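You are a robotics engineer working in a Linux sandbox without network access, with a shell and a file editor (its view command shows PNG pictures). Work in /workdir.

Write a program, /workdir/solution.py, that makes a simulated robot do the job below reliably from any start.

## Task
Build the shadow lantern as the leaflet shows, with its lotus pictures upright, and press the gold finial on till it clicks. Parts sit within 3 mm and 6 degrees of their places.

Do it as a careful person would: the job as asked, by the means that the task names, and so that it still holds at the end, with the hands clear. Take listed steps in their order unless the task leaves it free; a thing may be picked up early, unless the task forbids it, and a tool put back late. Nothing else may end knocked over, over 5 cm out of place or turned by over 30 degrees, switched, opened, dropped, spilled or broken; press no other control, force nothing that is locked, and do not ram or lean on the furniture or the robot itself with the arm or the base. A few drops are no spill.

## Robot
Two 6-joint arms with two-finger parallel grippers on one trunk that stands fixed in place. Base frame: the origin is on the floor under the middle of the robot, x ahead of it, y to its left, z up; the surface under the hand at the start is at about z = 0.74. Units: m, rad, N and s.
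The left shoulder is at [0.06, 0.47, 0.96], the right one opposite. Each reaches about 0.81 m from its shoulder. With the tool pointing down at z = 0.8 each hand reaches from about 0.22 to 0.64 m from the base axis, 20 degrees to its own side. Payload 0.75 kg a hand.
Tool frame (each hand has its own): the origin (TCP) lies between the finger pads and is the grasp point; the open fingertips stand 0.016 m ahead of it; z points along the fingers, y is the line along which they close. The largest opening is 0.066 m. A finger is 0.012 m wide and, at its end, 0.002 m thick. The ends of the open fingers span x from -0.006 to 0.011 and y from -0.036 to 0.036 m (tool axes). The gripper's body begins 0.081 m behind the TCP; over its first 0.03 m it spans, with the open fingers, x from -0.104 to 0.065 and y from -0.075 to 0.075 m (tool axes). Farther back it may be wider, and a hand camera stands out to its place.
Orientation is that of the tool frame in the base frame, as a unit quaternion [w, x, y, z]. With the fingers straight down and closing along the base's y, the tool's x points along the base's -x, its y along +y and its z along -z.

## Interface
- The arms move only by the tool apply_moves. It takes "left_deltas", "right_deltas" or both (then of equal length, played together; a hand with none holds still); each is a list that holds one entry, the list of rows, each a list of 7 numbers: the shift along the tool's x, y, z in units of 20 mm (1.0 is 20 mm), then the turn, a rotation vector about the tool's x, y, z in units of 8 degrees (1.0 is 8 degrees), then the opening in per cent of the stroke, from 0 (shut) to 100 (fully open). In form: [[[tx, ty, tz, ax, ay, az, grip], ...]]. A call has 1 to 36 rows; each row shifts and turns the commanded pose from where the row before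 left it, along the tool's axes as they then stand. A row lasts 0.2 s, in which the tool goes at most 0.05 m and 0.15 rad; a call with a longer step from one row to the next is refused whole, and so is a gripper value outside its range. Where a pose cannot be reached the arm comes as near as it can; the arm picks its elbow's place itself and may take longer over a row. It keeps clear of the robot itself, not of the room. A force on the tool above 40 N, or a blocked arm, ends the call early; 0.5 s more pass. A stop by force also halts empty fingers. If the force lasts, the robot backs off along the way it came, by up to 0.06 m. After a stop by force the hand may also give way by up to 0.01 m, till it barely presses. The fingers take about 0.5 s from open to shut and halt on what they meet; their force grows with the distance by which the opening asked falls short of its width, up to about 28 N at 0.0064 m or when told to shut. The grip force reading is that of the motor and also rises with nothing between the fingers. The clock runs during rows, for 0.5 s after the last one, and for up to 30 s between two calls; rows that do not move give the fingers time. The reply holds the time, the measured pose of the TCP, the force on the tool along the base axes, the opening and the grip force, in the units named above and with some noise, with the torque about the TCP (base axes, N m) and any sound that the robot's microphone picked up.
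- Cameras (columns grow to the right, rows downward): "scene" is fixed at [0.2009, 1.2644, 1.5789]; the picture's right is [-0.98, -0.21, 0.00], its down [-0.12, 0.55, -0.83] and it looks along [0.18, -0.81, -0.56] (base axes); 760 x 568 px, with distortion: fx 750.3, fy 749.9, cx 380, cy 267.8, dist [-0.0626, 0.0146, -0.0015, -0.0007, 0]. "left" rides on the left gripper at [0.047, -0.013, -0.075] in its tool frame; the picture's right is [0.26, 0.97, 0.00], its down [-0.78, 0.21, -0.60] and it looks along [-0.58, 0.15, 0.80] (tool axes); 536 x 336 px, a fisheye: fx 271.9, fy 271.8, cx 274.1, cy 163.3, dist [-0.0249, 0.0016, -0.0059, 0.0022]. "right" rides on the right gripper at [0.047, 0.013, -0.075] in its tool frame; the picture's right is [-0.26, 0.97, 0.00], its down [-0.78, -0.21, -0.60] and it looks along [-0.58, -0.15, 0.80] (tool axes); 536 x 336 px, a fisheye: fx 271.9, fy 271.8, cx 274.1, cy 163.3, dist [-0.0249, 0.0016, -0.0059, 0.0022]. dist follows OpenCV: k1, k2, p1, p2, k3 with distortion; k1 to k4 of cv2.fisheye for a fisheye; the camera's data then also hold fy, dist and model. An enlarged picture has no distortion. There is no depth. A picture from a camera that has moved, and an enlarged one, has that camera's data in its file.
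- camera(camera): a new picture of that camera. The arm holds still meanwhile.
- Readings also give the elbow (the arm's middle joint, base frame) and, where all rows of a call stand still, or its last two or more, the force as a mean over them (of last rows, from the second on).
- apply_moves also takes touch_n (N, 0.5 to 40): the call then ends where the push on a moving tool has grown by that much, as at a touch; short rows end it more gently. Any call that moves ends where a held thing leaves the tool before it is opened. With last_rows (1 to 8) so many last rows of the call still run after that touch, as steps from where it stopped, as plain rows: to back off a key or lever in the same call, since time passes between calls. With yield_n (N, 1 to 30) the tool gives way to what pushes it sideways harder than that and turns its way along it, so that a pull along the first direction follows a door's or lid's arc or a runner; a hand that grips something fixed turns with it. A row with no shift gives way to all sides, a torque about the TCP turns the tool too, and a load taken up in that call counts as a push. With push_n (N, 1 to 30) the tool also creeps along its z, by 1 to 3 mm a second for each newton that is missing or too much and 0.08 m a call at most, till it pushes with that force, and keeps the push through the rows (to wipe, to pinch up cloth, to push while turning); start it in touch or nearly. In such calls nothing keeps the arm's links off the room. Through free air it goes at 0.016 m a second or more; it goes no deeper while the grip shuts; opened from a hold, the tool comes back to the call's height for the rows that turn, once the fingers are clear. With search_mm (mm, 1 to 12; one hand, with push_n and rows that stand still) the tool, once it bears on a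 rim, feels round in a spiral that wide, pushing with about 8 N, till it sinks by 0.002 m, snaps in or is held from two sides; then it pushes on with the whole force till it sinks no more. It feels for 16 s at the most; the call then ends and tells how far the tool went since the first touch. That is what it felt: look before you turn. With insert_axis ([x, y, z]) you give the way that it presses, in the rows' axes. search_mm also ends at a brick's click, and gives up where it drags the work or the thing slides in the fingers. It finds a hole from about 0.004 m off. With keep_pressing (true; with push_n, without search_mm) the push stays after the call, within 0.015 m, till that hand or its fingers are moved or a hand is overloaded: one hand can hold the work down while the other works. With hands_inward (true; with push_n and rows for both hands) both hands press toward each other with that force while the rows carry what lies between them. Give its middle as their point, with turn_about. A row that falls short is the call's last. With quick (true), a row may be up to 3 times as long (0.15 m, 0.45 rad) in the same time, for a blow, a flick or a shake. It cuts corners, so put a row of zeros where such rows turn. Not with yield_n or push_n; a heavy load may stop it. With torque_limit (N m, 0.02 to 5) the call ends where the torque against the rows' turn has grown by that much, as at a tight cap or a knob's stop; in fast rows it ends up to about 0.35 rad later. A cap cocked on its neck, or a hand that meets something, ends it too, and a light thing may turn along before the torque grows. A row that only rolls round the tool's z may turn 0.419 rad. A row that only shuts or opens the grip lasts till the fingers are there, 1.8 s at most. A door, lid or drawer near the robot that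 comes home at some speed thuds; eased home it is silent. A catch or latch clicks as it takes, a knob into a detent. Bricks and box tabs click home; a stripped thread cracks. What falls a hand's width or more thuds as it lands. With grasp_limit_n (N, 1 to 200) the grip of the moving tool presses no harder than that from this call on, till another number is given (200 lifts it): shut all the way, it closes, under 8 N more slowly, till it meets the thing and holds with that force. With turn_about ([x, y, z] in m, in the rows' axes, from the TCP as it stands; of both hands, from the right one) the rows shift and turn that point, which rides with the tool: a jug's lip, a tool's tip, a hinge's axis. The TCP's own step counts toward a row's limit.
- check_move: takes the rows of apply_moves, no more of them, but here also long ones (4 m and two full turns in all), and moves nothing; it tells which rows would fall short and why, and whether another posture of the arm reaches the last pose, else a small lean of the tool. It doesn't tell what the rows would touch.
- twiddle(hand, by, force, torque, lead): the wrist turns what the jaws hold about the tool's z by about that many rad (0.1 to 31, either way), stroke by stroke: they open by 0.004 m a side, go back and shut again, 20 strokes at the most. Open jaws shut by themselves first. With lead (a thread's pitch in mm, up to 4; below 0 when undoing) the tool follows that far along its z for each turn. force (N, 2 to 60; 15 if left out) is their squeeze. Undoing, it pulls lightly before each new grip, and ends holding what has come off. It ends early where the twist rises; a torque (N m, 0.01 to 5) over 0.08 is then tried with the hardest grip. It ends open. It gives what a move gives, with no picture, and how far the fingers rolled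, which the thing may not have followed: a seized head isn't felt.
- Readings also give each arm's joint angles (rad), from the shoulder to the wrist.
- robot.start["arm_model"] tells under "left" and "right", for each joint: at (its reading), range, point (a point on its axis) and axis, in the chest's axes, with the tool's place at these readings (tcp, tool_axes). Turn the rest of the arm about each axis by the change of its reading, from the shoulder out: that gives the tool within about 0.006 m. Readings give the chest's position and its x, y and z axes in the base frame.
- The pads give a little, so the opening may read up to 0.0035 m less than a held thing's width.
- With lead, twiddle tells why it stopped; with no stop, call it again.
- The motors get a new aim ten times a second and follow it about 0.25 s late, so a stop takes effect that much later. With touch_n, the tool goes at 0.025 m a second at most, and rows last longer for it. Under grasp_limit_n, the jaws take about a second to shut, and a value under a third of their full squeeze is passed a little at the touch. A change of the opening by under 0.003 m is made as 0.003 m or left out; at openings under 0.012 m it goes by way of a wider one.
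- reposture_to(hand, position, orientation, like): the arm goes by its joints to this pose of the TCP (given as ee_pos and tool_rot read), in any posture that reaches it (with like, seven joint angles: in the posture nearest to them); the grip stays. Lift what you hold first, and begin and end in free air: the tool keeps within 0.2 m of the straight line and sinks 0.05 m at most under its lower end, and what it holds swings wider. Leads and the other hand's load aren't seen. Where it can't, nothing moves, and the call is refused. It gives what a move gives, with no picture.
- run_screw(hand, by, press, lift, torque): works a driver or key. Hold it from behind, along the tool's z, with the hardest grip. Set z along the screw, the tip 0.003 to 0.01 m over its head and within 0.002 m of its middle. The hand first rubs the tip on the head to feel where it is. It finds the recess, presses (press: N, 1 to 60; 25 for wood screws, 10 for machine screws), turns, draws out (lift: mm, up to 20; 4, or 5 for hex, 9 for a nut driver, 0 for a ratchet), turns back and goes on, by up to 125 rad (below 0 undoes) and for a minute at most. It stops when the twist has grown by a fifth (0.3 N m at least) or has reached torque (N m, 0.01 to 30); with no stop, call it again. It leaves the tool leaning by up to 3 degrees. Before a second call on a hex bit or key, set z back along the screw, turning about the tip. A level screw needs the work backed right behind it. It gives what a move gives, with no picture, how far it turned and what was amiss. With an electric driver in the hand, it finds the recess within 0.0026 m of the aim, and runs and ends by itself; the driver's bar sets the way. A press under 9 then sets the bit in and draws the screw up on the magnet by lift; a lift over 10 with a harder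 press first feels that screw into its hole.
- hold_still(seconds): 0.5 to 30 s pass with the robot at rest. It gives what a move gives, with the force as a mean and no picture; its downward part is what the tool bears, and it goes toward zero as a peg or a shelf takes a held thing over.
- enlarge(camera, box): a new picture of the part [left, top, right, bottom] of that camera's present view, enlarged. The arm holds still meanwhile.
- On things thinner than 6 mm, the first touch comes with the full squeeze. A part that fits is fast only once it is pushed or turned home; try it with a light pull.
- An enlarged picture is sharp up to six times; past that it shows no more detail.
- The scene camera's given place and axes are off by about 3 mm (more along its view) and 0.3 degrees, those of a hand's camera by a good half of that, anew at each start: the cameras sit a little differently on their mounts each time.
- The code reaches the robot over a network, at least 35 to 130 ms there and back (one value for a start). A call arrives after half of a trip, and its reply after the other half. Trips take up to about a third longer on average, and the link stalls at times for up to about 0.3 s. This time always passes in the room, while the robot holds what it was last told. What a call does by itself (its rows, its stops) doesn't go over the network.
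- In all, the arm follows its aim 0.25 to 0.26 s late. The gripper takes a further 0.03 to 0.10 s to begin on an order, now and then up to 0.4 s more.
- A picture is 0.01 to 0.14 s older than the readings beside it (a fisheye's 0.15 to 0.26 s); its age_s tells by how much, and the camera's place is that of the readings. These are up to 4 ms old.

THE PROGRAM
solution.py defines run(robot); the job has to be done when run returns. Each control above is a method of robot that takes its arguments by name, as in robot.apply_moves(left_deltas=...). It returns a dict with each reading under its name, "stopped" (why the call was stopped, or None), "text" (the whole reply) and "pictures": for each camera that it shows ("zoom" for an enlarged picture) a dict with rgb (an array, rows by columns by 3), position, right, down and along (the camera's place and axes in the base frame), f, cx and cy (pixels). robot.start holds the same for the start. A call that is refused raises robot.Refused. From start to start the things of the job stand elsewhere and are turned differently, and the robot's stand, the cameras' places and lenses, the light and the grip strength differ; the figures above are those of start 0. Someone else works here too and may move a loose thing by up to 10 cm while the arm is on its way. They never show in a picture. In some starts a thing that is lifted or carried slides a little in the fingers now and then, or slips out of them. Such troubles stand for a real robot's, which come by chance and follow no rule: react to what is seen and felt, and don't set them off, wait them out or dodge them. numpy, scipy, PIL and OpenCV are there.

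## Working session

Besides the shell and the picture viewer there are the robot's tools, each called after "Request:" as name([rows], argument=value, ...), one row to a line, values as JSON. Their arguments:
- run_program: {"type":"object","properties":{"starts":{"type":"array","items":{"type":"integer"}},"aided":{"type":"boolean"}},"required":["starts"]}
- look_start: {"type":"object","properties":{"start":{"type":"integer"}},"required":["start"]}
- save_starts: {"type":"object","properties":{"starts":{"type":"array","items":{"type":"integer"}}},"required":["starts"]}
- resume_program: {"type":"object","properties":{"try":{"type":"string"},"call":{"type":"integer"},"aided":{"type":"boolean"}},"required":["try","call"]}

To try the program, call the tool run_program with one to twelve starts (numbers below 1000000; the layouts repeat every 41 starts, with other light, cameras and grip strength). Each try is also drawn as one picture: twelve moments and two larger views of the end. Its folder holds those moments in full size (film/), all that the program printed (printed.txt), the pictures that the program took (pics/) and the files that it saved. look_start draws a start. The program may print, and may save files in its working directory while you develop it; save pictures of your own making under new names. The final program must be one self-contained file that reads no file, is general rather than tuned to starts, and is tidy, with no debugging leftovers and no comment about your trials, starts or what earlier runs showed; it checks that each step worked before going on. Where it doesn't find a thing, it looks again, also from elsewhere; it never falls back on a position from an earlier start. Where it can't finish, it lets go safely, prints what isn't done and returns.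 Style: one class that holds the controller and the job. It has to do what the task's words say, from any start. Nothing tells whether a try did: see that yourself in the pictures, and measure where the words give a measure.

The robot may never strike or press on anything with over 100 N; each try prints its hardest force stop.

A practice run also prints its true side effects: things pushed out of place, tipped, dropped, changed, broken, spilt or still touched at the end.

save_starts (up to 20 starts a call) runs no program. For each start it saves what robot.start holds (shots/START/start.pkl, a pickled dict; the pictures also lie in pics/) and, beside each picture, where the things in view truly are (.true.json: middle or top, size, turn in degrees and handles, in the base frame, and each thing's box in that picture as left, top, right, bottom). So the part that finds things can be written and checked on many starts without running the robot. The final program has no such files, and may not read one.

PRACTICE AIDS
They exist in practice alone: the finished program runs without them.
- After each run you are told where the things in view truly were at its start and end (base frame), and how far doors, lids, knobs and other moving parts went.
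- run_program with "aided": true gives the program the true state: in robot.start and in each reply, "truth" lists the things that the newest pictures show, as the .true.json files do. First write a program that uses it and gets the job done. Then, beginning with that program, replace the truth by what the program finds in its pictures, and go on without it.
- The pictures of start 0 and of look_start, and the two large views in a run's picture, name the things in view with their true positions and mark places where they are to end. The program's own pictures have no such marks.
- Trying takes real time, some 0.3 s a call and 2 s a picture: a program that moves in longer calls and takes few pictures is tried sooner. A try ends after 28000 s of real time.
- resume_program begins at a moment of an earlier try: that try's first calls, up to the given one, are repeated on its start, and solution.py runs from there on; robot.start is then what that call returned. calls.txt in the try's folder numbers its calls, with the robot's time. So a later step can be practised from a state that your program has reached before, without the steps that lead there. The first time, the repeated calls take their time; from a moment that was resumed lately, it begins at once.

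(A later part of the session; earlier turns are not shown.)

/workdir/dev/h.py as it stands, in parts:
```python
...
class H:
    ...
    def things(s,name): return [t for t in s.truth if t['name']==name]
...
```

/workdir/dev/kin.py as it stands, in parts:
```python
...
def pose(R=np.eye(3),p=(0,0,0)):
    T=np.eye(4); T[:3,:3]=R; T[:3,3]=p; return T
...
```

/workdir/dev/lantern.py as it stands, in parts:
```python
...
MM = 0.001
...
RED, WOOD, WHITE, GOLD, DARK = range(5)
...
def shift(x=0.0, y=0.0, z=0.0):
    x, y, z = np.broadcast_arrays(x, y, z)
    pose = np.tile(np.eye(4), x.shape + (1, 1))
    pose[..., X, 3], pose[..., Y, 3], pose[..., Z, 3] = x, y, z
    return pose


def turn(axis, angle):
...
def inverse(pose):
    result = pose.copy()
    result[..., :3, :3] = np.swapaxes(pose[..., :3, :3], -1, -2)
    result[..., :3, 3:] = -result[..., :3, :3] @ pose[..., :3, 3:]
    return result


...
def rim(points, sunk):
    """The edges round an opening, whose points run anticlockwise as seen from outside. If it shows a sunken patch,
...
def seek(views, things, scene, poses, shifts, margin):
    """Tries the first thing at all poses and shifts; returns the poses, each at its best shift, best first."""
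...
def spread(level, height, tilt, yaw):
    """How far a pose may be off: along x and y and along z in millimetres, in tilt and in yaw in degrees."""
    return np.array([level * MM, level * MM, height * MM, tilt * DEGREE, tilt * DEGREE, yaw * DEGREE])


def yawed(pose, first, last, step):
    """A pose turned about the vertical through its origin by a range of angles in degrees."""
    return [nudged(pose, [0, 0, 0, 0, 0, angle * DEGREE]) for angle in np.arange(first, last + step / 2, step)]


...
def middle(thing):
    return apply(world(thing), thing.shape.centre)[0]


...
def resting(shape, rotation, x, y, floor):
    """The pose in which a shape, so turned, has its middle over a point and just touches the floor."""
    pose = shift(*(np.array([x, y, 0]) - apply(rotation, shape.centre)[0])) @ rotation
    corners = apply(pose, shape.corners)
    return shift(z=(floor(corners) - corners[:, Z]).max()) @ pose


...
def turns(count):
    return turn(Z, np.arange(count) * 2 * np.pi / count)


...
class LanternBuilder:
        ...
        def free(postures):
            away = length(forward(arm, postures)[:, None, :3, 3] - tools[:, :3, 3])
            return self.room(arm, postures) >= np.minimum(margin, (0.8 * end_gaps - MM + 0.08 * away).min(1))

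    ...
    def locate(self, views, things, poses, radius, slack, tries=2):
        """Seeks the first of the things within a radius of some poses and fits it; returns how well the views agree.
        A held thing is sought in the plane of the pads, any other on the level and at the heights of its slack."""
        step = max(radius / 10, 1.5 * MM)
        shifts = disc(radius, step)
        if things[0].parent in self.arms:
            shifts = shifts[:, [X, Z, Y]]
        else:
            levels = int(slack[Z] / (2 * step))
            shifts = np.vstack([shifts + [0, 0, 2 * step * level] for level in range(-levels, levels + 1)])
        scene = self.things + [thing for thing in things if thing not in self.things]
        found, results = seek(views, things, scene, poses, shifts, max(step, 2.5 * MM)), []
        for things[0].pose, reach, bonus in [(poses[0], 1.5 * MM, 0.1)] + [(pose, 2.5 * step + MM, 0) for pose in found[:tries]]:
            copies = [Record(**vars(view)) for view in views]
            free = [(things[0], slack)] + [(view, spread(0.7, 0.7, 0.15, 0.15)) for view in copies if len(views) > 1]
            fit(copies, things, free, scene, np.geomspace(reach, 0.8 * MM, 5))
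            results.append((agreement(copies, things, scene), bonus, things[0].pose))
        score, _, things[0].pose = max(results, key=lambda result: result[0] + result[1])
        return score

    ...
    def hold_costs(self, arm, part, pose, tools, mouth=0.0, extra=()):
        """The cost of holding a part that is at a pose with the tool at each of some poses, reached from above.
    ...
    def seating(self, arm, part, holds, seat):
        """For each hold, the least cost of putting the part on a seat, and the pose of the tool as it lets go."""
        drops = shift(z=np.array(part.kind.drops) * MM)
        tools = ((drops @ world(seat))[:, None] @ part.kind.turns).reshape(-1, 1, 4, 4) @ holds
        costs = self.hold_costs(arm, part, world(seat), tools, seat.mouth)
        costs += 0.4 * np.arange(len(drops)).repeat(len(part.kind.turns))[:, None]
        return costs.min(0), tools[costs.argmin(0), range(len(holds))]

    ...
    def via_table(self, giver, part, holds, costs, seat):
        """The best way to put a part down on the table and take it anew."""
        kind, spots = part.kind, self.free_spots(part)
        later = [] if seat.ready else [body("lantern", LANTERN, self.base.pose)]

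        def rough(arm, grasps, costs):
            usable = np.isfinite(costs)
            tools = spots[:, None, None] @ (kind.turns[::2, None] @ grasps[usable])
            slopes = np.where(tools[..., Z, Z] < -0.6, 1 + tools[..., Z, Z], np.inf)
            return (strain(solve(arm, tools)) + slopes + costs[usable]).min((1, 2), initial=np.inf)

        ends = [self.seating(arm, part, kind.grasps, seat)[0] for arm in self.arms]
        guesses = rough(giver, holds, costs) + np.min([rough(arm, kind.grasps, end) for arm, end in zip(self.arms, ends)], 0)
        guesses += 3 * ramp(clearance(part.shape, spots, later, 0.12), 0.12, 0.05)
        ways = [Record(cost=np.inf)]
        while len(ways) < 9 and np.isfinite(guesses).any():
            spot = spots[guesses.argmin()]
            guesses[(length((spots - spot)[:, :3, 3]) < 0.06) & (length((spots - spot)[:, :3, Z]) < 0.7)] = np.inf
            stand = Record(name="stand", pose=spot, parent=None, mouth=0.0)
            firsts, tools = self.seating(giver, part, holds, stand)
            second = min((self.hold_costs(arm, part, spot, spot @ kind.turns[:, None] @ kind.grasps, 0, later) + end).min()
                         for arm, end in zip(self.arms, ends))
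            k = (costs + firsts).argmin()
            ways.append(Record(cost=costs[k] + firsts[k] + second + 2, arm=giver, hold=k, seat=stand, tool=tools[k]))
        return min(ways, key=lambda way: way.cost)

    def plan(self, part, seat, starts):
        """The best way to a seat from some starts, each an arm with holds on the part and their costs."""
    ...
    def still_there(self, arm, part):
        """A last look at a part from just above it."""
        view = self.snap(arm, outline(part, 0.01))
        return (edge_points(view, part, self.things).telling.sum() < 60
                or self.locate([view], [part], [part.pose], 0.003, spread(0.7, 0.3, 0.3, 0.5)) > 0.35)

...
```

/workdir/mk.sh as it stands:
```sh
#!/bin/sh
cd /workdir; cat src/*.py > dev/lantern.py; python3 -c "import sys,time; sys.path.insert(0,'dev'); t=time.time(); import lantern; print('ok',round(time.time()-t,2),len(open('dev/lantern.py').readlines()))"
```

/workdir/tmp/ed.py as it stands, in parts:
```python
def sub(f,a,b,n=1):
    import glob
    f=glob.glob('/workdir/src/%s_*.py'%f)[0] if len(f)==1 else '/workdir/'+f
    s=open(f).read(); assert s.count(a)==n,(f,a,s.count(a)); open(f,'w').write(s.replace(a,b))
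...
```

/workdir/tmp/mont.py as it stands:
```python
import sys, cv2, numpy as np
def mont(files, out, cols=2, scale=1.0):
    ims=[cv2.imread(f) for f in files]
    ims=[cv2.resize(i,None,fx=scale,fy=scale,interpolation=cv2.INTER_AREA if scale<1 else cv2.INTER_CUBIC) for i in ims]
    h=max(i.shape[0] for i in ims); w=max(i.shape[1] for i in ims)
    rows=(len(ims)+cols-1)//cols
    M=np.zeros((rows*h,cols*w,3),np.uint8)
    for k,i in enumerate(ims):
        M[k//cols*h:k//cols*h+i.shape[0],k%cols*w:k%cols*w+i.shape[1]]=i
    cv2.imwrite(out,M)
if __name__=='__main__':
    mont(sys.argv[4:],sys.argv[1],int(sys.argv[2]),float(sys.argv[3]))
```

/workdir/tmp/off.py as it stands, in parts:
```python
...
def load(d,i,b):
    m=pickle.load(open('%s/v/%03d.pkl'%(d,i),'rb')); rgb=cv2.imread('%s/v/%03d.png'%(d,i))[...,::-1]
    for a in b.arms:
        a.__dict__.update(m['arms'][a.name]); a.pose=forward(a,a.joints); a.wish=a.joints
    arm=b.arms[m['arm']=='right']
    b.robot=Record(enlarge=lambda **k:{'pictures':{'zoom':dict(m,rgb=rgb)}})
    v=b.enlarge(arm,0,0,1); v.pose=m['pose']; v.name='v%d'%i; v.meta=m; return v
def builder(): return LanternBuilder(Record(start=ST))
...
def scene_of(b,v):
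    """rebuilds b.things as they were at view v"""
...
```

```bash
cd /workdir && cat tmp/off.py; cat src/b_vision.py; grep -n -A22 "DROP post" runs/040_start91/log.txt | cut -c1-200 | grep -v " follow \| route " | head -40
```

```text
import sys,glob,pickle,time; sys.path.insert(0,'/workdir/dev')
from lantern import *
import lantern as L
np.set_printoptions(precision=1,suppress=True,linewidth=220)
ST=pickle.load(open('/workdir/shots/0/start.pkl','rb'))
def load(d,i,b):
    m=pickle.load(open('%s/v/%03d.pkl'%(d,i),'rb')); rgb=cv2.imread('%s/v/%03d.png'%(d,i))[...,::-1]
    for a in b.arms:
        a.__dict__.update(m['arms'][a.name]); a.pose=forward(a,a.joints); a.wish=a.joints
    arm=b.arms[m['arm']=='right']
    b.robot=Record(enlarge=lambda **k:{'pictures':{'zoom':dict(m,rgb=rgb)}})
    v=b.enlarge(arm,0,0,1); v.pose=m['pose']; v.name='v%d'%i; v.meta=m; return v
def builder(): return LanternBuilder(Record(start=ST))
def truth(d):
    t=pickle.load(open(d+'/sight.pkl','rb')); b=[x for x in t[3] if x['name']=='lantern base'][0]
    Bt=shift(*b['centre'][:2],TABLE)@turn(Z,np.radians(b['yaw'])); M=t[2]@inverse(Bt)
    if M[0,0]<0: M=t[2]@turn(Z,np.pi)@inverse(Bt)
    out=[dict(x,at=apply(M,np.array(x['centre']))[0]) for x in t[3]]
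    return t[2],out
def overlay(v,things,scene,reach=MM,scale=1):
    im=cv2.resize(v.image[...,::-1].copy(),None,fx=scale,fy=scale,interpolation=cv2.INTER_CUBIC)
    for e in matches([v],things,scene,reach):
        ok=(e.weights>.3)&(np.abs(e.offsets)<np.maximum(1,.4*MM*e.scale))
        for p,o,t in zip(e.pixels,ok,e.telling): cv2.circle(im,tuple(np.round(((p+.5)*scale-.5)*8).astype(int).tolist()),8,((0,255,0) if o else (255,0,255)) if t else ((255,255,0) if o else (128,0,128)),-1,cv2.LINE_AA,3)
    return im
def grid(ims,cols,out='/workdir/tmp/m.png',size=None):
    if size: ims=[cv2.resize(i,(size,size),interpolation=cv2.INTER_AREA) for i in ims]
    ims=ims+[ims[0]*0]*(-len(ims)%cols); cv2.imwrite(out,np.vstack([np.hstack(ims[i:i+cols]) for i in range(0,len(ims),cols)]))

SHAPES={'base':BASE,'leaflet':LEAFLET,'post board':BOARD,'panel board':BOARD,'post rack':POST_RACK,'panel rack':PANEL_RACK}
def scene_of(b,v):
    """rebuilds b.things as they were at view v"""
    P={p.name:p for p in b.parts}; P['base']=b.base; b.things=[]
    for n,T,par in v.meta['things']:
        t=P.get(n) or body(n,SHAPES[n]); t.pose=T; t.parent=None; b.things.append(t)
    P.update({t.name:t for t in b.things}); P.update({a.name:a for a in b.arms})
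    for n,T,par in v.meta['things']:
        if par: attach(P[n],P[par])
    return P
def true_of(v,part):
    ts=[t for t in v.meta['truth'] or [] if part.name[:-2] in t['name'] and 'board' not in t['name']]
    return min(ts,key=lambda t:length(t['centre']-middle(part))) if ts else None


# Vision: models are sought by their outlines and then fitted to the edges in the pictures.

def colour_maps(image):
    """How much each pixel looks like each of the colours; gold turns greenish where it mirrors something blue."""
    hue, saturation, value = np.moveaxis(cv2.cvtColor(image, cv2.COLOR_RGB2HSV), -1, 0)
    hue = (hue + 90) % 360 - 90
    lit = ramp(value, 0.06, 0.14)
    warm = ramp(hue, 16, 26) * ramp(hue, 80, 65) * lit
    greenish = ramp(hue, 55, 70) * ramp(hue, 170, 150) * ramp(saturation, 0.15, 0.3) * lit
    return [ramp(hue, -45, -30) * ramp(hue, 24, 14) * ramp(saturation, 0.18, 0.3) * lit,
            warm * ramp(saturation, 0.12, 0.22),
            ramp(saturation - 0.08 * warm, 0.28, 0.15) * ramp(value, 0.2, 0.35),
            np.maximum(warm * ramp(saturation, 0.38, 0.58), greenish),
            ramp(value, 0.4, 0.25) * ramp(saturation * value, 0.12, 0.07)]


def make_view(name, picture, pose, blockers, hands):
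    image = cv2.GaussianBlur(np.ascontiguousarray(picture["rgb"]), (0, 0), 0.7)
    colours = [np.uint8(255 * shares) for shares in colour_maps(np.float32(image) / 255)]
    return Record(name=name, pose=pose, parent=None, image=image, colours=colours, blockers=blockers, hands=hands,
                  focal=picture["f"], centre=np.array([picture["cx"], picture["cy"]]))


def project(view, points):
    """Pixels and depths of points."""
    local = (points - view.pose[:3, 3]) @ view.pose[:3, :3]
    depth = np.maximum(local[..., 2], MM)
    return view.focal * local[..., :2] / depth[..., None] + view.centre, depth


def in_picture(view, pixels):
    return np.all((pixels > 4) & (pixels < np.array(view.image.shape[1::-1]) - 5), axis=-1)


def read(image, pixels):
    """The values of an image at some pixels, from 0 to 1."""
    return np.float32(cv2.remap(image, np.float32(pixels), None, cv2.INTER_LINEAR, None, cv2.BORDER_REPLICATE)) / 255


def edge_points(view, thing, scene, count=200):
    """Points on the edges of a thing that the view should show, with their outward normals in the picture."""
    shape, pose = thing.shape, world(thing, view)
    itself, others = body(thing.name, shape, pose), [other for other in scene if other is not thing]
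    eye = apply(inverse(pose), view.pose[:3, 3])[0]
    rays = eye - shape.edges[:, 0]
    facing = np.einsum("nkj,nj->nk", shape.edges[:, 2:4], rays / length(rays)[:, None])
    contour = ((facing[:, 0] > 0) != (facing[:, 1] > 0)) & ~shape.rims
    sharp = (shape.edges[:, 2] * shape.edges[:, 3]).sum(1) < 0.6
    drawn = np.flatnonzero(contour | ((facing.min(1) > 0.1) & (sharp | shape.rims)))
    ends = project(view, apply(pose, shape.edges[drawn, :2]))[0]
    spans = np.append(0, np.cumsum(np.minimum(length(ends[:, 0] - ends[:, 1]), 1500)))
    step = np.clip(spans[-1] / count, 2.5, 2000 / count)
    places = np.interp(np.arange(step / 2, spans[-1], step), spans, np.arange(len(spans)))
    index = drawn[places.astype(int)]
    start, end, _, _, outward = np.moveaxis(shape.edges[index], 1, 0)
    local = start + (end - start) * (places % 1)[:, None]
    across = np.cross(local - eye, end - start)
    across *= (np.where((across * outward).sum(1) < 0, -1, 1) / (length(across) + 1e-12))[:, None]
    points = apply(pose, local)
    pixels, depths = project(view, points)
    normals = (across @ pose[:3, :3].T @ view.pose[:3, :3])[:, :2]
    seen = in_picture(view, pixels) & (depths > 0.02)
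    expected = (seen & contour[index]).sum()
    seen[seen] = ~hidden(view.pose[:3, 3], points[seen], [itself, *others, *view.blockers])
    beyond = apply(pose, eye + 2 * (local + across * MM - eye))[seen]
    telling = (contour[index[seen]] & ~hidden(view.pose[:3, 3], beyond, [itself])) | shape.rims[index[seen]]
    return Record(view=view, thing=thing, local=local[seen], points=points[seen], pixels=pixels[seen],
                  scale=view.focal / depths[seen], normals=(normals / (length(normals)[:, None] + 1e-12))[seen],
                  colours=shape.colours[index[seen]], rims=shape.rims[index[seen]], telling=telling,
                  expected=expected)


def match(edges, reach):
    """Finds for each edge point the best edge in the picture within reach (in metres) along its normal."""
    view, normals = edges.view, edges.normals
    edges.reach = int(np.clip(reach * np.median(edges.scale), 3, 40))
    steps = np.arange(-edges.reach - 3, edges.reach + 4.0)
    lines = edges.pixels[:, None] + normals[:, None] * steps[:, None]
    sideways = normals[:, None, ::-1] * [1.5, -1.5]
    profiles = sum(read(view.image, lines + k * sideways) for k in (-1, 0, 1)) / 3
    contrast = length(profiles[:, 4:-2] - profiles[:, 2:-4])
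    inside = read(view.image, lines - normals[:, None] * 1.8 * MM * edges.scale[:, None, None])
    gold = edges.colours == GOLD
    own_colour = np.choose(edges.colours[:, None], colour_maps(profiles))[:, 1:-5]
    own_colour = np.maximum(own_colour, colour_maps(inside)[GOLD][:, 1:-5] * (gold & ~edges.rims)[:, None])
    quality = ramp(contrast / (0.15 + profiles[:, 3:-3].max(2)), 0, 0.15) * (0.1 + 0.9 * own_colour)
    brightness, paleness = profiles.sum(2), profiles.min(2) / (profiles.max(2) + 0.01)
    quality[edges.rims & ~gold] *= (brightness[:, 5:-1] < brightness[:, 1:-5])[edges.rims & ~gold]
    quality[edges.rims & gold] *= ramp(paleness[:, 5:-1] - paleness[:, 1:-5], 0.04, 0.12)[edges.rims & gold]
    peaks = (contrast[:, 1:-1] >= contrast[:, :-2]) & (contrast[:, 1:-1] > contrast[:, 2:])
    scores = quality[:, 1:-1] * peaks * np.exp(-(steps[4:-4] / edges.reach) ** 2)
    rows, best = np.arange(len(scores)), scores.argmax(1) + 1
    before, peak, after = (contrast[rows, best + k] for k in (-1, 0, 1))
    fine = np.clip(0.5 * (before - after) / np.minimum(before - 2 * peak + after, -1e-6), -0.5, 0.5)
    edges.offsets = steps[best + 3] + fine
    edges.weights = quality[rows, best] * (scores.max(1) > 0) * (quality[rows, best] > 0.2)
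    return edges


def matches(views, things, scene, reach):
    found = [edge_points(view, thing, scene) for view in views for thing in things]
    return [match(edges, reach) for edges in found if len(edges.points) > 2]


def fit(views, things, free, scene, reaches=(6 * MM, 3 * MM, 1.5 * MM, 0.8 * MM)):
    """Moves the free nodes, given with the spread of their six coordinates, till the things match the views."""
    nodes = [node for node, _ in free]
    starts = np.array([node.pose for node in nodes])
    prior = np.concatenate([spread for _, spread in free]) ** -2.0
    for reach in reaches:
        found = matches(views, things, scene, reach)
        for round_ in range(5):
            normal = np.diag(prior)
            pull = prior * difference(starts, np.array([node.pose for node in nodes])).ravel()
            for edges in found:
                view, points = edges.view, apply(world(edges.thing, edges.view), edges.local)
                pixels, depths = project(view, points)
                misses = ((edges.pixels - pixels) * edges.normals).sum(1) + edges.offsets
                outward = (edges.normals * (pixels - view.centre)).sum(1)
                slopes = np.column_stack([view.focal * edges.normals, -outward]) / depths[:, None]
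                slopes = slopes @ view.pose[:3, :3].T
                jacobian = np.zeros((len(points), len(prior)))
                for k, node in enumerate(nodes):
                    sign = int(rides_on(edges.thing, node)) - int(view is node)
                    if sign:
                        axes = np.eye(3) if node.parent is None else world(node.parent)[:3, :3]
                        levers = np.cross(points - world(node)[:3, 3], slopes)
                        jacobian[:, 6 * k:6 * k + 6] = sign * np.hstack([slopes @ axes, levers @ axes])
                noise = max(0.6, 0.15 * MM * edges.scale.mean(), edges.reach / 3 * 0.7 ** round_)
                weights = 0.3 * edges.weights / (noise + misses ** 2 / noise) ** 2
                normal = normal + jacobian.T @ (jacobian * weights[:, None])
                pull = pull + jacobian.T @ (weights * misses)
            for node, change in zip(nodes, np.linalg.solve(normal, pull).reshape(-1, 6)):
                node.pose = nudged(node.pose, change)


def agreement(views, things, scene):
    """The share of the things' outlines and rims that the views bear out; no view outweighs the others."""
    counts = np.zeros((len(views), 3))
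    for count, view in zip(counts, views):
        for edges in matches([view], things, scene, MM):
            close = np.abs(edges.offsets) < np.maximum(1, 0.4 * MM * edges.scale)
            count += (ramp(edges.weights, 0.2, 0.5) * close)[edges.telling].sum(), edges.telling.sum(), edges.expected
    hits, total, expected = 60 / np.maximum(counts[:, 1], 60) @ counts
    return hits / max(total, 0.3 * expected, 20)


def seek(views, things, scene, poses, shifts, margin):
    """Tries the first thing at all poses and shifts; returns the poses, each at its best shift, best first."""
    moves = shifts if things[0].parent is None else shifts @ world(things[0].parent)[:3, :3].T
    results = []
    for pose in poses:
        things[0].pose = pose
        contrast, total = np.zeros(len(shifts)), 10
        for view, thing in product(views, things):
            edges = edge_points(view, thing, scene, 80)
            for colour in set(edges.colours[edges.telling]):
                use = edges.telling & (edges.colours == colour)
                pixels = project(view, edges.points[use, None] + moves)[0]
                step = (edges.normals * np.maximum(margin * edges.scale, 2)[:, None])[use, None]
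                change = read(view.colours[colour], pixels - step) - read(view.colours[colour], pixels + step)
                contrast += (change * in_picture(view, pixels)).sum(0)
                total += use.sum()
        results.append((contrast.max() / total, shift(*shifts[contrast.argmax()]) @ pose))
    return [pose for _, pose in sorted(results, key=lambda result: -result[0])]


def patches(views, colour, height, size, scene, count):
    """The places above the table where the views agree on a patch of this colour and size that is not yet known."""
    cell = 0.004
    places = np.stack(np.meshgrid(np.arange(0.17, 0.9, cell), np.arange(-0.58, 0.7, cell), TABLE + height), -1)[:, :, 0]
    votes, voters = np.zeros((2, *places.shape[:2]), np.float32)
    for view in views:
        unknown = np.full(view.image.shape[:2], 255, np.uint8)
        for thing in [*scene, *view.blockers]:
            for item in thing.shape.solids:
                pixels, depths = project(view, apply(world(thing), item.corners))
                if depths.min() > 0.01:
                    cv2.fillConvexPoly(unknown, cv2.convexHull(pixels.round().astype(np.int32)), 0)
        pixels = project(view, places)[0]
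        valid = read(cv2.erode(unknown, np.ones((5, 5))), pixels) * in_picture(view, pixels)
        votes += valid * read(view.colours[colour], pixels)
        voters += valid
    cells = round(size / cell) | 1
    shares = votes / (voters + 0.5)
    scores = cv2.blur(shares, (cells, cells)) - 0.7 * cv2.blur(shares, (3 * cells, 3 * cells))
    found = []
    while len(found) < count and scores.max() > 0.12:
        found.append(places[np.unravel_index(scores.argmax(), scores.shape)])
        scores[length(places - found[-1]) < max(size, 0.03)] = 0
    return found
637:  804 #321   DROP post 2 19 26 [585.7 208.8 954. ]
638-  807 #322   TEXT apply_moves None heard: thud
639-  809 #324    synchronise left -> None aim-read [  0.6 -10.  -16.1  -2.2  -3.4   7. ] 
641-  809 #324  ! place RuntimeError the left arm was halted: the post 2 has slipped out
642-  809 #324  PRINT Trying again, since the left arm was halted: the post 2 has slipped out.
643-  809 #324  > recover
651-  818 #331    vantage left a(5, 3) -> True  
652-  819 #332    enlarge left 123 -> v101 f 370 
654-  824 #333    vantage left a(5, 3) -> True  
655-  825 #334    enlarge left 124 -> v102 f 443 
656-  829 #334    locate [v101,v102] list5 -> 0.722  cpu 1.7
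657-  830 #334    locate [v101,v102] list5 -> 0.725  cpu 0.6
658-  830 #334   relocate base -> None [512.9  95.6 740. ] ax[-0.  0.] yaw -90.7 cpu 2.6
659-  830 #334  > search post 2
```

```bash
cd /workdir && for s in 91 188; do grep -A40 "> search post" runs/040_start$s/log.txt | cut -c1-200 | grep -v " follow \| route \| vantage " | head -22; done
```

```text
  830 #334  > search post 2
  836 #336   enlarge left 147 -> v103 f 458 
  841 #338   enlarge left 178 -> v104 f 555 
  849 #340   enlarge left 151 -> v105 f 589 
  853 #342    enlarge left 157 -> v106 f 482 
  862 #345    enlarge left 157 -> v107 f 506 
  866 #345    locate [v106,v107] [post 2] -> 0.507  cpu 1.8
  871 #347    enlarge left 149 -> v108 f 486 
  876 #349    enlarge left 188 -> v109 f 583 
  880 #349    locate [v106,v107,v108,v109] [post 2] -> 0.546  cpu 3.4
  880 #349   examine post 2 list45 -> True [540.  102.9 775.8] ax[-5.  57.1] mine-true [-2.8 41.1 -0.1] tilt 90 cpu 6.3
  880 #349  > pick post 2 post
  881 #349   pick_options post 2 -> rec 28 holds [inf inf] 
  881 #349   ! plan RuntimeError there is no way to bring the post 2 to its place
  881 #349  ! pick RuntimeError there is no way to bring the post 2 to its place
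  881 #349  PRINT Trying again, since there is no way to bring the post 2 to its place.
  881 #349  > recover
  889 #355    enlarge left 183 -> v110 f 428 
--
 1100 #432  > search post 2
 1103 #434   enlarge left 151 -> v140 f 461 
 1109 #436   enlarge left 167 -> v141 f 619 
 1130 #422  > search post 4
 1135 #424   enlarge left 165 -> v132 f 502 
 1139 #426   enlarge left 139 -> v133 f 504 
 1144 #428   enlarge left 172 -> v134 f 456 
 1147 #430    enlarge left 157 -> v135 f 468 
 1152 #432    enlarge left 149 -> v136 f 489 
 1156 #432    locate [v135,v136] [post 4] -> 0.255  cpu 1.8
 1160 #434    enlarge left 152 -> v137 f 460 
 1166 #436    enlarge left 156 -> v138 f 470 
 1171 #436    locate [v135,v136,v137,v138] [post 4] -> 0.391  cpu 3.3
 1171 #436   examine post 4 list45 -> False [474.  265.5 775. ] ax[  0.  -57.3] mine-true [-10. -65.  17.] tilt 90 cpu 5.9
 1175 #438    enlarge left 142 -> v139 f 452 
 1181 #440    enlarge left 159 -> v140 f 600 
 1183 #440    locate [v139,v140] [post 4] -> 0.652  cpu 1.6
 1183 #440   examine post 4 list45 -> True [475.6 200.4 757.8] ax[ 8.7 56.6] mine-true [ 3.4 24.  -0.3] tilt 90 cpu 1.9
 1183 #440  > pick post 4 post
 1183 #440   pick_options post 4 -> rec 28 holds [inf inf] 
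 1183 #440   ! plan RuntimeError there is no way to bring the post 4 to its place
 1183 #440  ! pick RuntimeError there is no way to bring the post 4 to its place
 1183 #440  PRINT Trying again, since there is no way to bring the post 4 to its place.
 1183 #440  > recover
```

```bash
cd /workdir/tmp && cat > p9.py <<'EOF'
from off import *
for d,ids,name,xy in [('040_start91',[106,107],'post 2',None),('040_start91',[106,107,108,109],'post 2',None),('040_start188',[135,136],'post 4',(474,200)),('040_start188',[139,140],'post 4',None)]:
    b=builder(); vs=[load('/workdir/runs/'+d,i,b) for i in ids]; scene_of(b,vs[-1]); part=[p for p in b.parts if p.name==name][0]
    ts=[t for t in vs[-1].meta['truth'] if 'post' in t['name'] and 'board' not in t['name'] and t['tilt']>60]; t=ts[0]
    R=turn(Z,np.radians(t['yaw']))@turn(X,np.radians(t['tilt']))
    for off in (-.05,0,.04):
      x,y=(np.array(t['centre'])+off*R[:3,2])[:2]+[.004,-.003]
      for radius in (.015,.045,.076):
        poses=[resting(part.shape,s,x,y,b.floor) for s in part.kind.stances]; t0=time.time()
        sc=b.locate(vs,[part],poses,radius,spread(8,10,10,10),8)
        print(d,ids,off,radius,'%.2f'%sc,(middle(part)-t['centre'])*1e3,'dir %.2f'%(part.pose[:3,2]@R[:3,2]),'%.1fs'%(time.time()-t0))
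EOF
OMP_NUM_THREADS=1 python3 p9.py
```

```text
040_start91 [106, 107] -0.05 0.015 0.46 [ 43.1 -31.7 -16.2] dir 0.46 1.4s
040_start91 [106, 107] -0.05 0.045 0.78 [ 42.8 -46.7 -16.7] dir -0.46 1.0s
040_start91 [106, 107] -0.05 0.076 0.58 [ 42.2 -45.9 -15.8] dir -0.48 0.9s
040_start91 [106, 107] 0 0.015 0.64 [  7.8  -9.7 -11. ] dir -0.54 1.6s
040_start91 [106, 107] 0 0.045 0.52 [-0.5  5.3  2.5] dir 0.53 1.1s
040_start91 [106, 107] 0 0.076 0.54 [ 40.5 -45.8 -12.9] dir -0.46 1.0s
040_start91 [106, 107] 0.04 0.015 0.03 [-31.3  15.8  -1.2] dir -0.48 1.6s
040_start91 [106, 107] 0.04 0.045 0.63 [ 3.1 -9.2  2.9] dir -0.56 1.3s
040_start91 [106, 107] 0.04 0.076 0.17 [21.8 -4.  -8.1] dir -0.77 1.1s
040_start91 [106, 107, 108, 109] -0.05 0.015 0.55 [ 38.6 -28.7 -10.5] dir 0.46 2.7s
040_start91 [106, 107, 108, 109] -0.05 0.045 0.94 [ 42.8 -46.7 -16.9] dir -0.46 2.1s
040_start91 [106, 107, 108, 109] -0.05 0.076 0.87 [ 40.6 -46.1 -14. ] dir -0.46 1.8s
040_start91 [106, 107, 108, 109] 0 0.015 0.75 [ 0.3  5.7 -0.3] dir 0.54 3.1s
040_start91 [106, 107, 108, 109] 0 0.045 0.44 [ 42.8 -30.7 -15.9] dir -0.46 2.6s
040_start91 [106, 107, 108, 109] 0 0.076 0.67 [ 41.4 -31.4 -15.1] dir 0.46 2.4s
040_start91 [106, 107, 108, 109] 0.04 0.015 0.41 [-15.1  22.2  -1.7] dir -0.89 3.1s
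040_start91 [106, 107, 108, 109] 0.04 0.045 0.53 [-10.8  23.4 -16.9] dir -0.89 2.5s
040_start91 [106, 107, 108, 109] 0.04 0.076 0.28 [-28.7  22.2  -2.5] dir 0.88 2.1s
040_start188 [135, 136] -0.05 0.015 0.92 [ 5.3 35.4 -0.4] dir -1.00 1.2s
040_start188 [135, 136] -0.05 0.045 1.00 [ 0.2  2.  -0.3] dir -1.00 1.0s
040_start188 [135, 136] -0.05 0.076 1.00 [ 0.1  1.9 -0.3] dir -1.00 0.9s
040_start188 [135, 136] 0 0.015 1.00 [ 0.2  2.  -0.3] dir -1.00 1.6s
040_start188 [135, 136] 0 0.045 1.00 [ 0.2  2.  -0.3] dir -1.00 1.2s
040_start188 [135, 136] 0 0.076 0.86 [-0.9 -5.1 -0.3] dir 1.00 1.1s
040_start188 [135, 136] 0.04 0.015 0.52 [ -3.1 -27.6   0.7] dir 1.00 1.9s
040_start188 [135, 136] 0.04 0.045 0.91 [ -2.1 -12.9  -0.3] dir 1.00 1.3s
040_start188 [135, 136] 0.04 0.076 0.41 [-2.9 -8.4 13. ] dir 1.00 1.0s
040_start188 [139, 140] -0.05 0.015 0.59 [ 4.9 34.4 -0.3] dir -1.00 1.6s
040_start188 [139, 140] -0.05 0.045 0.95 [ 0.1  1.8 -0.5] dir -1.00 1.2s
040_start188 [139, 140] -0.05 0.076 0.95 [ 0.2  1.7 -0.6] dir -1.00 1.0s
040_start188 [139, 140] 0 0.015 0.95 [ 0.2  1.7 -0.6] dir -1.00 1.6s
040_start188 [139, 140] 0 0.045 0.95 [ 0.1  1.8 -0.6] dir -1.00 1.2s
040_start188 [139, 140] 0 0.076 0.83 [ -3.1 -19.2  -0.3] dir 1.00 1.0s
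040_start188 [139, 140] 0.04 0.015 0.57 [ -1.1 -36.3   6.1] dir 1.00 1.3s
040_start188 [139, 140] 0.04 0.045 0.53 [ -5.4 -16.7   2.1] dir 1.00 1.1s
040_start188 [139, 140] 0.04 0.076 0.47 [  3.8 -17.6  10.3] dir 1.00 1.0s
```

```bash
cd /workdir/tmp && cat > p9.py <<'EOF'
from off import *
def slid(part):
    centre = shift(*part.shape.centre)
    return [part.pose @ shift(z=way * MM) @ centre @ turn(X, flip) @ inverse(centre)
            for way in sorted(range(-72, 73, 4), key=abs) for flip in (0, np.pi)]
for d,ids,name,ref in [('040_start91',[106,107],'post 2',[42.8,-46.7,-16.9]),('040_start91',[106,107,108,109],'post 2',[42.8,-46.7,-16.9]),('040_start188',[135,136],'post 4',[0,2,0]),('040_start188',[139,140],'post 4',[0,2,0])]:
    b=builder(); vs=[load('/workdir/runs/'+d,i,b) for i in ids]; scene_of(b,vs[-1]); part=[p for p in b.parts if p.name==name][0]
    ts=[t for t in vs[-1].meta['truth'] if 'post' in t['name'] and 'board' not in t['name'] and t['tilt']>60]; t=ts[0]
    R=turn(Z,np.radians(t['yaw']))@turn(X,np.radians(t['tilt'])); c=np.array(t['centre'])+np.array(ref)*MM
    poses=[resting(part.shape,s,*c[:2],b.floor) for s in part.kind.stances]; sc=b.locate(vs,[part],poses,.015,spread(8,10,10,10),8); ax=part.pose[:3,2].copy(); print(t,sc,ax,middle(part)-c)
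    for off in (-.05,-.02,0,.04):
        x,y=(c+off*ax)[:2]+[.004,-.003]
        poses=[resting(part.shape,s,x,y,b.floor) for s in part.kind.stances]; t0=time.time()
        sc=b.locate(vs,[part],poses,.015,spread(8,10,10,10),8); s2=b.locate(vs,[part],slid(part),.003,spread(8,10,10,10),8)
        print(d,ids,off,'%.2f %.2f'%(sc,s2),(middle(part)-c)*1e3,'dir %.2f'%(part.pose[:3,2]@ax),'%.1fs'%(time.time()-t0))
EOF
OMP_NUM_THREADS=1 python3 p9.py; python3 mont.py m.png 4 0.7 ../runs/040_start91/v/10[6-9].png
```

```text
{'name': 'lantern post', 'centre': [0.536, 0.139, 0.776], 'size': [0.016, 0.016, 0.155], 'yaw': -118.0, 'tilt': 90, 'foot_top_z': [0.768, 0.784]} 0.5194569918869568 [-0. -1. -0.] [-0.  0.  0.]
040_start91 [106, 107] -0.05 0.29 0.61 [-7.7 -0.9 13. ] dir 1.00 2.6s
040_start91 [106, 107] -0.02 0.57 0.92 [ 0.  -0.  -0.1] dir 1.00 2.4s
040_start91 [106, 107] 0 0.58 0.58 [-7.6  4.5 12.7] dir 1.00 2.2s
040_start91 [106, 107] 0.04 0.92 0.75 [ -0.5 -39.2  -0.6] dir 1.00 1.6s
{'name': 'lantern post', 'centre': [0.536, 0.139, 0.776], 'size': [0.016, 0.016, 0.155], 'yaw': -118.0, 'tilt': 90, 'foot_top_z': [0.768, 0.784]} 0.7471568760272695 [0. 1. 0.] [0. 0. 0.]
040_start91 [106, 107, 108, 109] -0.05 0.97 0.97 [ -0.5 -44.7  -0.1] dir -1.00 3.0s
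040_start91 [106, 107, 108, 109] -0.02 1.00 1.00 [ -0.2 -28.9  -0.9] dir -1.00 3.2s
040_start91 [106, 107, 108, 109] 0 0.70 1.00 [  0.2 -15.6  -2.9] dir -1.00 4.0s
040_start91 [106, 107, 108, 109] 0.04 0.54 1.00 [ -0.1 -20.4  -0.4] dir -1.00 4.5s
{'name': 'lantern post', 'centre': [0.484, 0.253, 0.758], 'size': [0.016, 0.016, 0.155], 'yaw': -9.0, 'tilt': 90, 'foot_top_z': [0.75, 0.766]} 0.9955357142857142 [ 0.2  1.  -0. ] [ 0. -0. -0.]
040_start188 [135, 136] -0.05 0.31 0.72 [14.  23.4 15.2] dir 1.00 2.7s
040_start188 [135, 136] -0.02 0.91 0.91 [ -2.1 -14.9  -0.3] dir -1.00 2.8s
040_start188 [135, 136] 0 1.00 1.00 [ 0.2 -0.  -0.3] dir 1.00 2.6s
040_start188 [135, 136] 0.04 0.90 0.90 [ 5.3 33.1 -0.4] dir 1.00 2.1s
{'name': 'lantern post', 'centre': [0.484, 0.253, 0.758], 'size': [0.016, 0.016, 0.155], 'yaw': -9.0, 'tilt': 90, 'foot_top_z': [0.75, 0.766]} 0.9517421833598304 [ 0.2  1.  -0. ] [ 0. -0. -0.]
040_start188 [139, 140] -0.05 0.57 0.57 [ -1.  -37.8   6.1] dir -1.00 2.5s
040_start188 [139, 140] -0.02 0.91 0.91 [ -2.  -15.2  -0.6] dir -1.00 2.8s
040_start188 [139, 140] 0 0.95 0.95 [ 0.1 -0.3 -0.6] dir 1.00 2.9s
040_start188 [139, 140] 0.04 0.62 0.95 [ 0.2 -0.3 -0.6] dir 1.00 2.8s
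```

View /workdir/tmp/m.png

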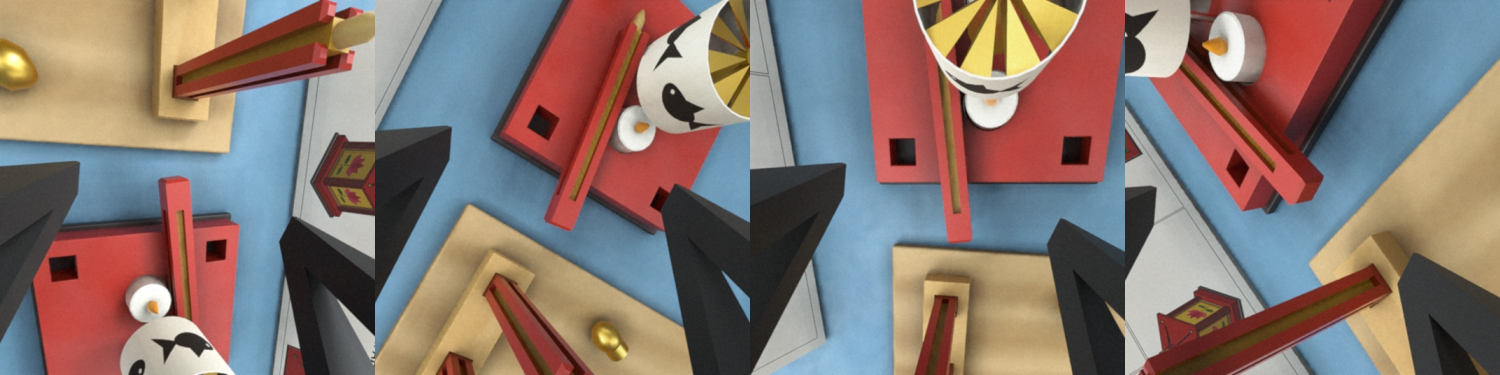

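```bash
cd /workdir && awk 'length>120{print FILENAME": "FNR": "$0}' src/*.py; python3 -m pyflakes dev/lantern.py 2>&1 | head
```

```text
src/a_geometry.py: 140:     groups += [(rim(points, False), RED, True) for points in holes] + [(rim(points, True), GOLD, True) for points in marks]
src/d_motion.py: 315:         for things[0].pose, reach, bonus in [(poses[0], 1.5 * MM, 0.1)] + [(pose, 2.5 * step + MM, 0) for pose in found[:tries]]:
src/f_plan.py: 87:         guesses = rough(giver, holds, costs) + np.min([rough(arm, kind.grasps, end) for arm, end in zip(self.arms, ends)], 0)
src/f_plan.py: 95:             second = min((self.hold_costs(arm, part, spot, spot @ kind.turns[:, None] @ kind.grasps, 0, later) + end).min()
src/f_plan.py: 137:         way = self.plan(part, seat, [(arm, options.holds, costs.min(0)) for arm, costs in zip(self.arms, options.costs)])
src/g_job.py: 100:             self.locate(views, carriers, yawed(carrier.pose, 0, 0, 1) + yawed(carrier.pose, -3, 3, 6), 0.008, free[1][1])
python3.13: No module named pyflakes
```

```bash
cd /workdir && sed -n 28,214p src/a_geometry.py; cat tmp/ed.py
```

```text
# Poses: 4 x 4 matrices, singly or in batches.

def shift(x=0.0, y=0.0, z=0.0):
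    x, y, z = np.broadcast_arrays(x, y, z)
    pose = np.tile(np.eye(4), x.shape + (1, 1))
    pose[..., X, 3], pose[..., Y, 3], pose[..., Z, 3] = x, y, z
    return pose


def turn(axis, angle):
    i, j = (axis + 1) % 3, (axis + 2) % 3
    pose = np.tile(np.eye(4), np.shape(angle) + (1, 1))
    pose[..., i, i] = pose[..., j, j] = np.cos(angle)
    pose[..., j, i] = np.sin(angle)
    pose[..., i, j] = -np.sin(angle)
    return pose


def inverse(pose):
    result = pose.copy()
    result[..., :3, :3] = np.swapaxes(pose[..., :3, :3], -1, -2)
    result[..., :3, 3:] = -result[..., :3, :3] @ pose[..., :3, 3:]
    return result


def apply(pose, points):
    return np.atleast_2d(points) @ np.swapaxes(pose[..., :3, :3], -1, -2) + pose[..., None, :3, 3]


def nudged(pose, change):
    """The pose shifted by change[:3] and turned about its own origin by the rotation vector change[3:]."""
    result = pose.copy()
    result[:3, :3] = Rotation.from_rotvec(change[3:]).as_matrix() @ pose[:3, :3]
    result[:3, 3] += change[:3]
    return result


def difference(pose, other):
    """The change that nudges other onto pose."""
    rotation = Rotation.from_matrix(pose[..., :3, :3] @ np.swapaxes(other[..., :3, :3], -1, -2))
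    return np.concatenate([pose[..., :3, 3] - other[..., :3, 3], rotation.as_rotvec()], axis=-1)


def length(vectors):
    return np.linalg.norm(vectors, axis=-1)


def ramp(values, zero, one):
    return np.clip((values - zero) / (one - zero), 0, 1)


def disc(radius, step):
    """Level shifts on a grid, within a radius."""
    line = np.arange(-round(radius / step), round(radius / step) + 1) * step
    shifts = np.array(list(product(line, line, [0])))
    return shifts[length(shifts) <= radius + 1e-9]


# Shapes: unions of convex solids, given in millimetres.

def block(width, depth, bottom, top, x=0, y=0):
    return np.array(list(product((x - width / 2, x + width / 2), (y - depth / 2, y + depth / 2), (bottom, top))))


def circle(radius, z, x=0, y=0, sides=24):
    angles = (np.arange(sides) + 0.5) * 2 * np.pi / sides
    return np.column_stack([x + radius * np.cos(angles), y + radius * np.sin(angles), np.full(sides, z)])


def lathe(*profile, sides=24):
    return np.vstack([circle(radius, z, sides=sides) for radius, z in profile])


def square(*profile):
    return np.vstack([block(width, width, z, z)[::2] for width, z in profile])


def solid(corners, colour=None, spacing=6):
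    """A convex solid with its faces, its edges (matched in pictures if it has a colour) and points on them."""
    corners = np.asarray(corners, float) * MM
    hull = ConvexHull(corners)
    normals = hull.equations[:, :3]
    edges = np.array([[corners[face[k - 1]], corners[face[k - 2]], normals[i], normals[j], normals[i] + normals[j]]
                      for i, face in enumerate(hull.simplices) for k, j in enumerate(hull.neighbors[i])
                      if j > i and normals[i] @ normals[j] < 1 - 1e-6])
    points = np.vstack([np.linspace(a, b, int(length(b - a) / (spacing * MM)) + 2) for a, b in edges[:, :2]])
    points = points[np.unique(np.round(points / (2 * MM)), axis=0, return_index=True)[1]]
    return bounded(Record(planes=np.unique(hull.equations.round(6), axis=0), edges=edges, points=points,
                          corners=corners[hull.vertices], colour=colour))


def bounded(item):
    item.low, item.high = item.corners.min(0), item.corners.max(0)
    item.centre = (item.low + item.high) / 2
    item.radius = length(item.corners - item.centre).max()
    return item


def rim(points, sunk):
    """The edges round an opening, whose points run anticlockwise as seen from outside. If it shows a sunken patch,
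    that patch's border is only drawn where the opening's wall is out of sight."""
    ends = np.array(points) * MM, np.roll(points, 1, axis=0) * MM
    sides = (ends[0] - ends[1]) / length(ends[0] - ends[1])[:, None]
    normals = np.cross(np.roll(sides, 1, axis=0), sides)
    normals /= length(normals)[:, None]
    inward = np.cross(normals, sides)
    return np.stack([*ends, normals, *((0.4 * normals - inward, -inward) if sunk else (normals, inward))], axis=1)


def model(*solids, holes=(), marks=()):
    """A shape made of solids; holes are the rims of openings in its red faces, marks those of golden patches."""
    groups = [(item.edges, item.colour, False) for item in solids if item.colour is not None]
    groups += [(rim(points, False), RED, True) for points in holes] + [(rim(points, True), GOLD, True) for points in marks]
    return bounded(Record(solids=solids, corners=np.vstack([item.corners for item in solids]),
                          edges=np.reshape([edge for edges, _, _ in groups for edge in edges], (-1, 5, 3)),
                          colours=np.array([colour for edges, colour, _ in groups for _ in edges], int),
                          rims=np.array([is_rim for edges, _, is_rim in groups for _ in edges], bool)))


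def body(name, shape, pose=np.eye(4), parent=None):
    return Record(name=name, shape=shape, pose=pose, parent=parent)


def world(node, view=None):
    """The pose of a node in the base frame; with a view, as the hands stood when that was taken."""
    if node.parent is not None:
        return world(node.parent, view) @ node.pose
    return view.hands.get(node.name, node.pose) if view else node.pose


def rides_on(node, carrier):
    return node is carrier or (node.parent is not None and rides_on(node.parent, carrier))


def attach(node, parent):
    node.pose = world(node) if parent is None else inverse(world(parent)) @ world(node)
    node.parent = parent


CORNERS = [(55, 55), (55, -55), (-55, -55), (-55, 55)]
BASE = model(solid(block(155.4, 155.4, 0, 7.5), DARK), solid(block(147.8, 147.8, 7.5, 27.3), RED),
             solid(lathe((2, 27.3), (2, 118), sides=4)),
             holes=[circle(15.8, 27.3, x) for x in (-27, 27)] + [circle(11.9, 27.3, *xy, 4) for xy in CORNERS])
LIGHT = model(solid(lathe((14, 0), (15, 1), (15, 32.5), (14, 33.5)), WHITE),
              solid(lathe((2.6, 33.5), (4.3, 38), (0.8, 47), sides=12), GOLD))
DRUM = model(solid(lathe((29, 0), (29, 56)), WHITE), marks=[circle(28.1, 56)])
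POST = model(solid(square((13.3, 0), (16, 1.4), (16, 138.6), (13.3, 140)), RED),
             solid(lathe((3.65, 140), (3.65, 149), (1.2, 155), sides=12), WOOD))
PANEL = model(solid(block(100.5, 3.6, 0, 118.3), WOOD),
              marks=[[(side * x, side * 1.8, z) for x, z in ((43.2, 7), (-43.2, 7), (-43.2, 111.3), (43.2, 111.3))]
                     for side in (-1, 1)])
ROOF = model(solid(block(148, 148, 0, 6), RED), solid(square((92, 6), (26, 30)), RED),
             solid(lathe((11.5, 30), (11.5, 44)), RED),
             solid(lathe((3.6, 44), (3.6, 52), (2.6, 53), sides=12), WOOD),
             holes=[circle(4.8, 6, *xy, 12) for xy in CORNERS])
FINIAL = model(solid(lathe((9, 0), (9, 10.4), sides=20), GOLD),
               solid(lathe((9, 10.4), (11, 15.8), (11, 24), (5.5, 31.4), (1.6, 34), sides=20), GOLD))
LANTERN = model(solid(block(126, 126, 27, 147.5)), solid(block(148, 148, 147.5, 163)),
                solid(square((92, 153.5), (23, 180), (23, 191))))
BOARD = model(solid(block(260, 300, 0, 10), WOOD))
POST_SLOTS = list(product((-90, -30, 30, 90), [105]))
POST_RACK = model(solid(block(215, 34, 10, 26, 0, 105)))
PANEL_SLOTS = list(product((-66, 66), (41, 111)))
PANEL_RACK = model(*[solid(block(80, 25, 10, 26, *xy)) for xy in PANEL_SLOTS])
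LEAFLET = model(solid(np.vstack([block(420, 3, 0, 0, 0, -76), block(420, 3, 265, 265, 0, 76)]), WHITE),
                solid(np.vstack([block(400, 180, 0, 0, 0, 25), block(400, 1, 240, 240, 0, 70)])))
PLATFORM = body("platform", model(solid(block(600, 1250, 600, 835, -130), spacing=3000)))
FURNITURE = [body("table", model(solid(block(2000, 3000, 600, TABLE / MM, 500), spacing=3000))), PLATFORM,
             body("next table", model(solid(block(1000, 600, 600, 1020, 650, -940), spacing=3000))),
             *[body("shoulder", model(solid(block(300, 180, 835, 1000, 0, y), spacing=30))) for y in (-470, 470)]]
UPPER_ARM = model(solid(block(130, 100, 0, 340, 25), spacing=25))
FOREARM = model(solid(block(80, 90, -40, 320), spacing=20))
PALM = [solid(block(64, 152, -108, -70, -6), spacing=8), solid(block(56, 60, -200, -108, -8), spacing=12),
        solid(block(75, 42, -136, -90, -75.5), spacing=10), solid(block(39, 50, -92, -78, 45.5), spacing=10)]


@lru_cache(maxsize=None)
def fingers(narrow, wide):
    """The room that the fingers take at all openings from narrow to wide (whole millimetres)."""
    sections = [(16, 0, 11, 0, 2), (0, -9, 15, 0, 10), (-42, -32, 32, 4, 28), (-70, -26, 26, 6, 28)]
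    return model(*[solid([(x, side * y, z) for z, back, front, inner, outer in pair for x in (back, front)
                          for y in (narrow / 2 + inner, wide / 2 + outer)], spacing=5)
                   for side in (-1, 1) for pair in zip(sections, sections[1:])])


@lru_cache(maxsize=None)
def gripper(narrow, wide):
def sub(f,a,b,n=1):
    import glob
    f=glob.glob('/workdir/src/%s_*.py'%f)[0] if len(f)==1 else '/workdir/'+f
    s=open(f).read(); assert s.count(a)==n,(f,a,s.count(a)); open(f,'w').write(s.replace(a,b))
def cut(f,a,b,new):
    import glob
    f=glob.glob('/workdir/src/%s_*.py'%f)[0] if len(f)==1 else '/workdir/'+f
    s=open(f).read(); assert s.count(a)==1,(f,a,s.count(a)); i=s.index(a); j=len(s) if b is None else s.index(b,i+1); open(f,'w').write(s[:i]+new+s[j:])
def add(f,new):
    import glob
    open(glob.glob('/workdir/src/%s_*.py'%f)[0],'a').write(new)
```

```bash
cd /workdir/tmp && cat > e22.py <<'EOF'
from ed import *
sub('a','''    groups += [(rim(points, False), RED, True) for points in holes] + [(rim(points, True), GOLD, True) for points in marks]
''','''    groups += [(rim(points, False), RED, True) for points in holes]
    groups += [(rim(points, True), GOLD, True) for points in marks]
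''')
sub('d','''        found, results = seek(views, things, scene, poses, shifts, max(step, 2.5 * MM)), []
        for things[0].pose, reach, bonus in [(poses[0], 1.5 * MM, 0.1)] + [(pose, 2.5 * step + MM, 0) for pose in found[:tries]]:
''','''        found, results = seek(views, things, scene, poses, shifts, max(step, 2.5 * MM)), []
        starts = [(poses[0], 1.5 * MM, 0.1)] + [(pose, 2.5 * step + MM, 0) for pose in found[:tries]]
        for things[0].pose, reach, bonus in starts:
''')
sub('f','''        ends = [self.seating(arm, part, kind.grasps, seat)[0] for arm in self.arms]
        guesses = rough(giver, holds, costs) + np.min([rough(arm, kind.grasps, end) for arm, end in zip(self.arms, ends)], 0)
''','''        ends = [(arm, self.seating(arm, part, kind.grasps, seat)[0]) for arm in self.arms]
        guesses = rough(giver, holds, costs) + np.min([rough(arm, kind.grasps, end) for arm, end in ends], axis=0)
''')
sub('f','''            second = min((self.hold_costs(arm, part, spot, spot @ kind.turns[:, None] @ kind.grasps, 0, later) + end).min()
                         for arm, end in zip(self.arms, ends))
''','''            retakes = spot @ kind.turns[:, None] @ kind.grasps
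            second = min((self.hold_costs(arm, part, spot, retakes, 0, later) + end).min() for arm, end in ends)
''')
sub('f','''        way = self.plan(part, seat, [(arm, options.holds, costs.min(0)) for arm, costs in zip(self.arms, options.costs)])
''','''        starts = [(arm, options.holds, costs.min(0)) for arm, costs in zip(self.arms, options.costs)]
        way = self.plan(part, seat, starts)
''')
sub('g','''            self.locate(views, carriers, yawed(carrier.pose, 0, 0, 1) + yawed(carrier.pose, -3, 3, 6), 0.008, free[1][1])
''','''            self.locate(views, carriers, [carrier.pose, *yawed(carrier.pose, -3, 3, 6)], 0.008, free[1][1])
''')
sub('g','spread(0.7, 0.3, 0.3, 0.5)) > 0.35)','spread(0.7, 0.3, 0.3, 0.5)) > 0.25)')
EOF
python3 e22.py && cd .. && ./mk.sh && awk 'length>120{print FILENAME": "FNR}' src/*.py; grep -h -B1 "still_there" runs/03[3-9]*/log.txt runs/040*/log.txt | grep locate | sed 's/.*-> //' | awk '{printf "%.1f\n",$1}' | sort | uniq -c; cat solution.py; cd tmp; time OMP_NUM_THREADS=1 python3 t2.py 12 15 19 3
```

```text
ok 0.55 1795
      3 0.0
      1 0.3
      2 0.4
      8 0.5
     20 0.6
     52 0.7
     86 0.8
    110 0.9
    131 1.0
import sys; sys.path.insert(0,'/workdir/dev')
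import hooks
def run(robot): hooks.run(robot)
12 ok 550s cpu19| tea l Lt7.7 Lt5.4 | tea l Rt6.6 Rt5.8 
15 ok 549s cpu11| tea l R5.0 R4.4 | draw DT9 | tea l Rt6.1 Rt5.0 
19 ok 522s cpu17| finia Lt7.1 Lt4.0 
3 ok 500s cpu12
real	0m44.813s
user	0m58.841s
sys	0m0.762s
```

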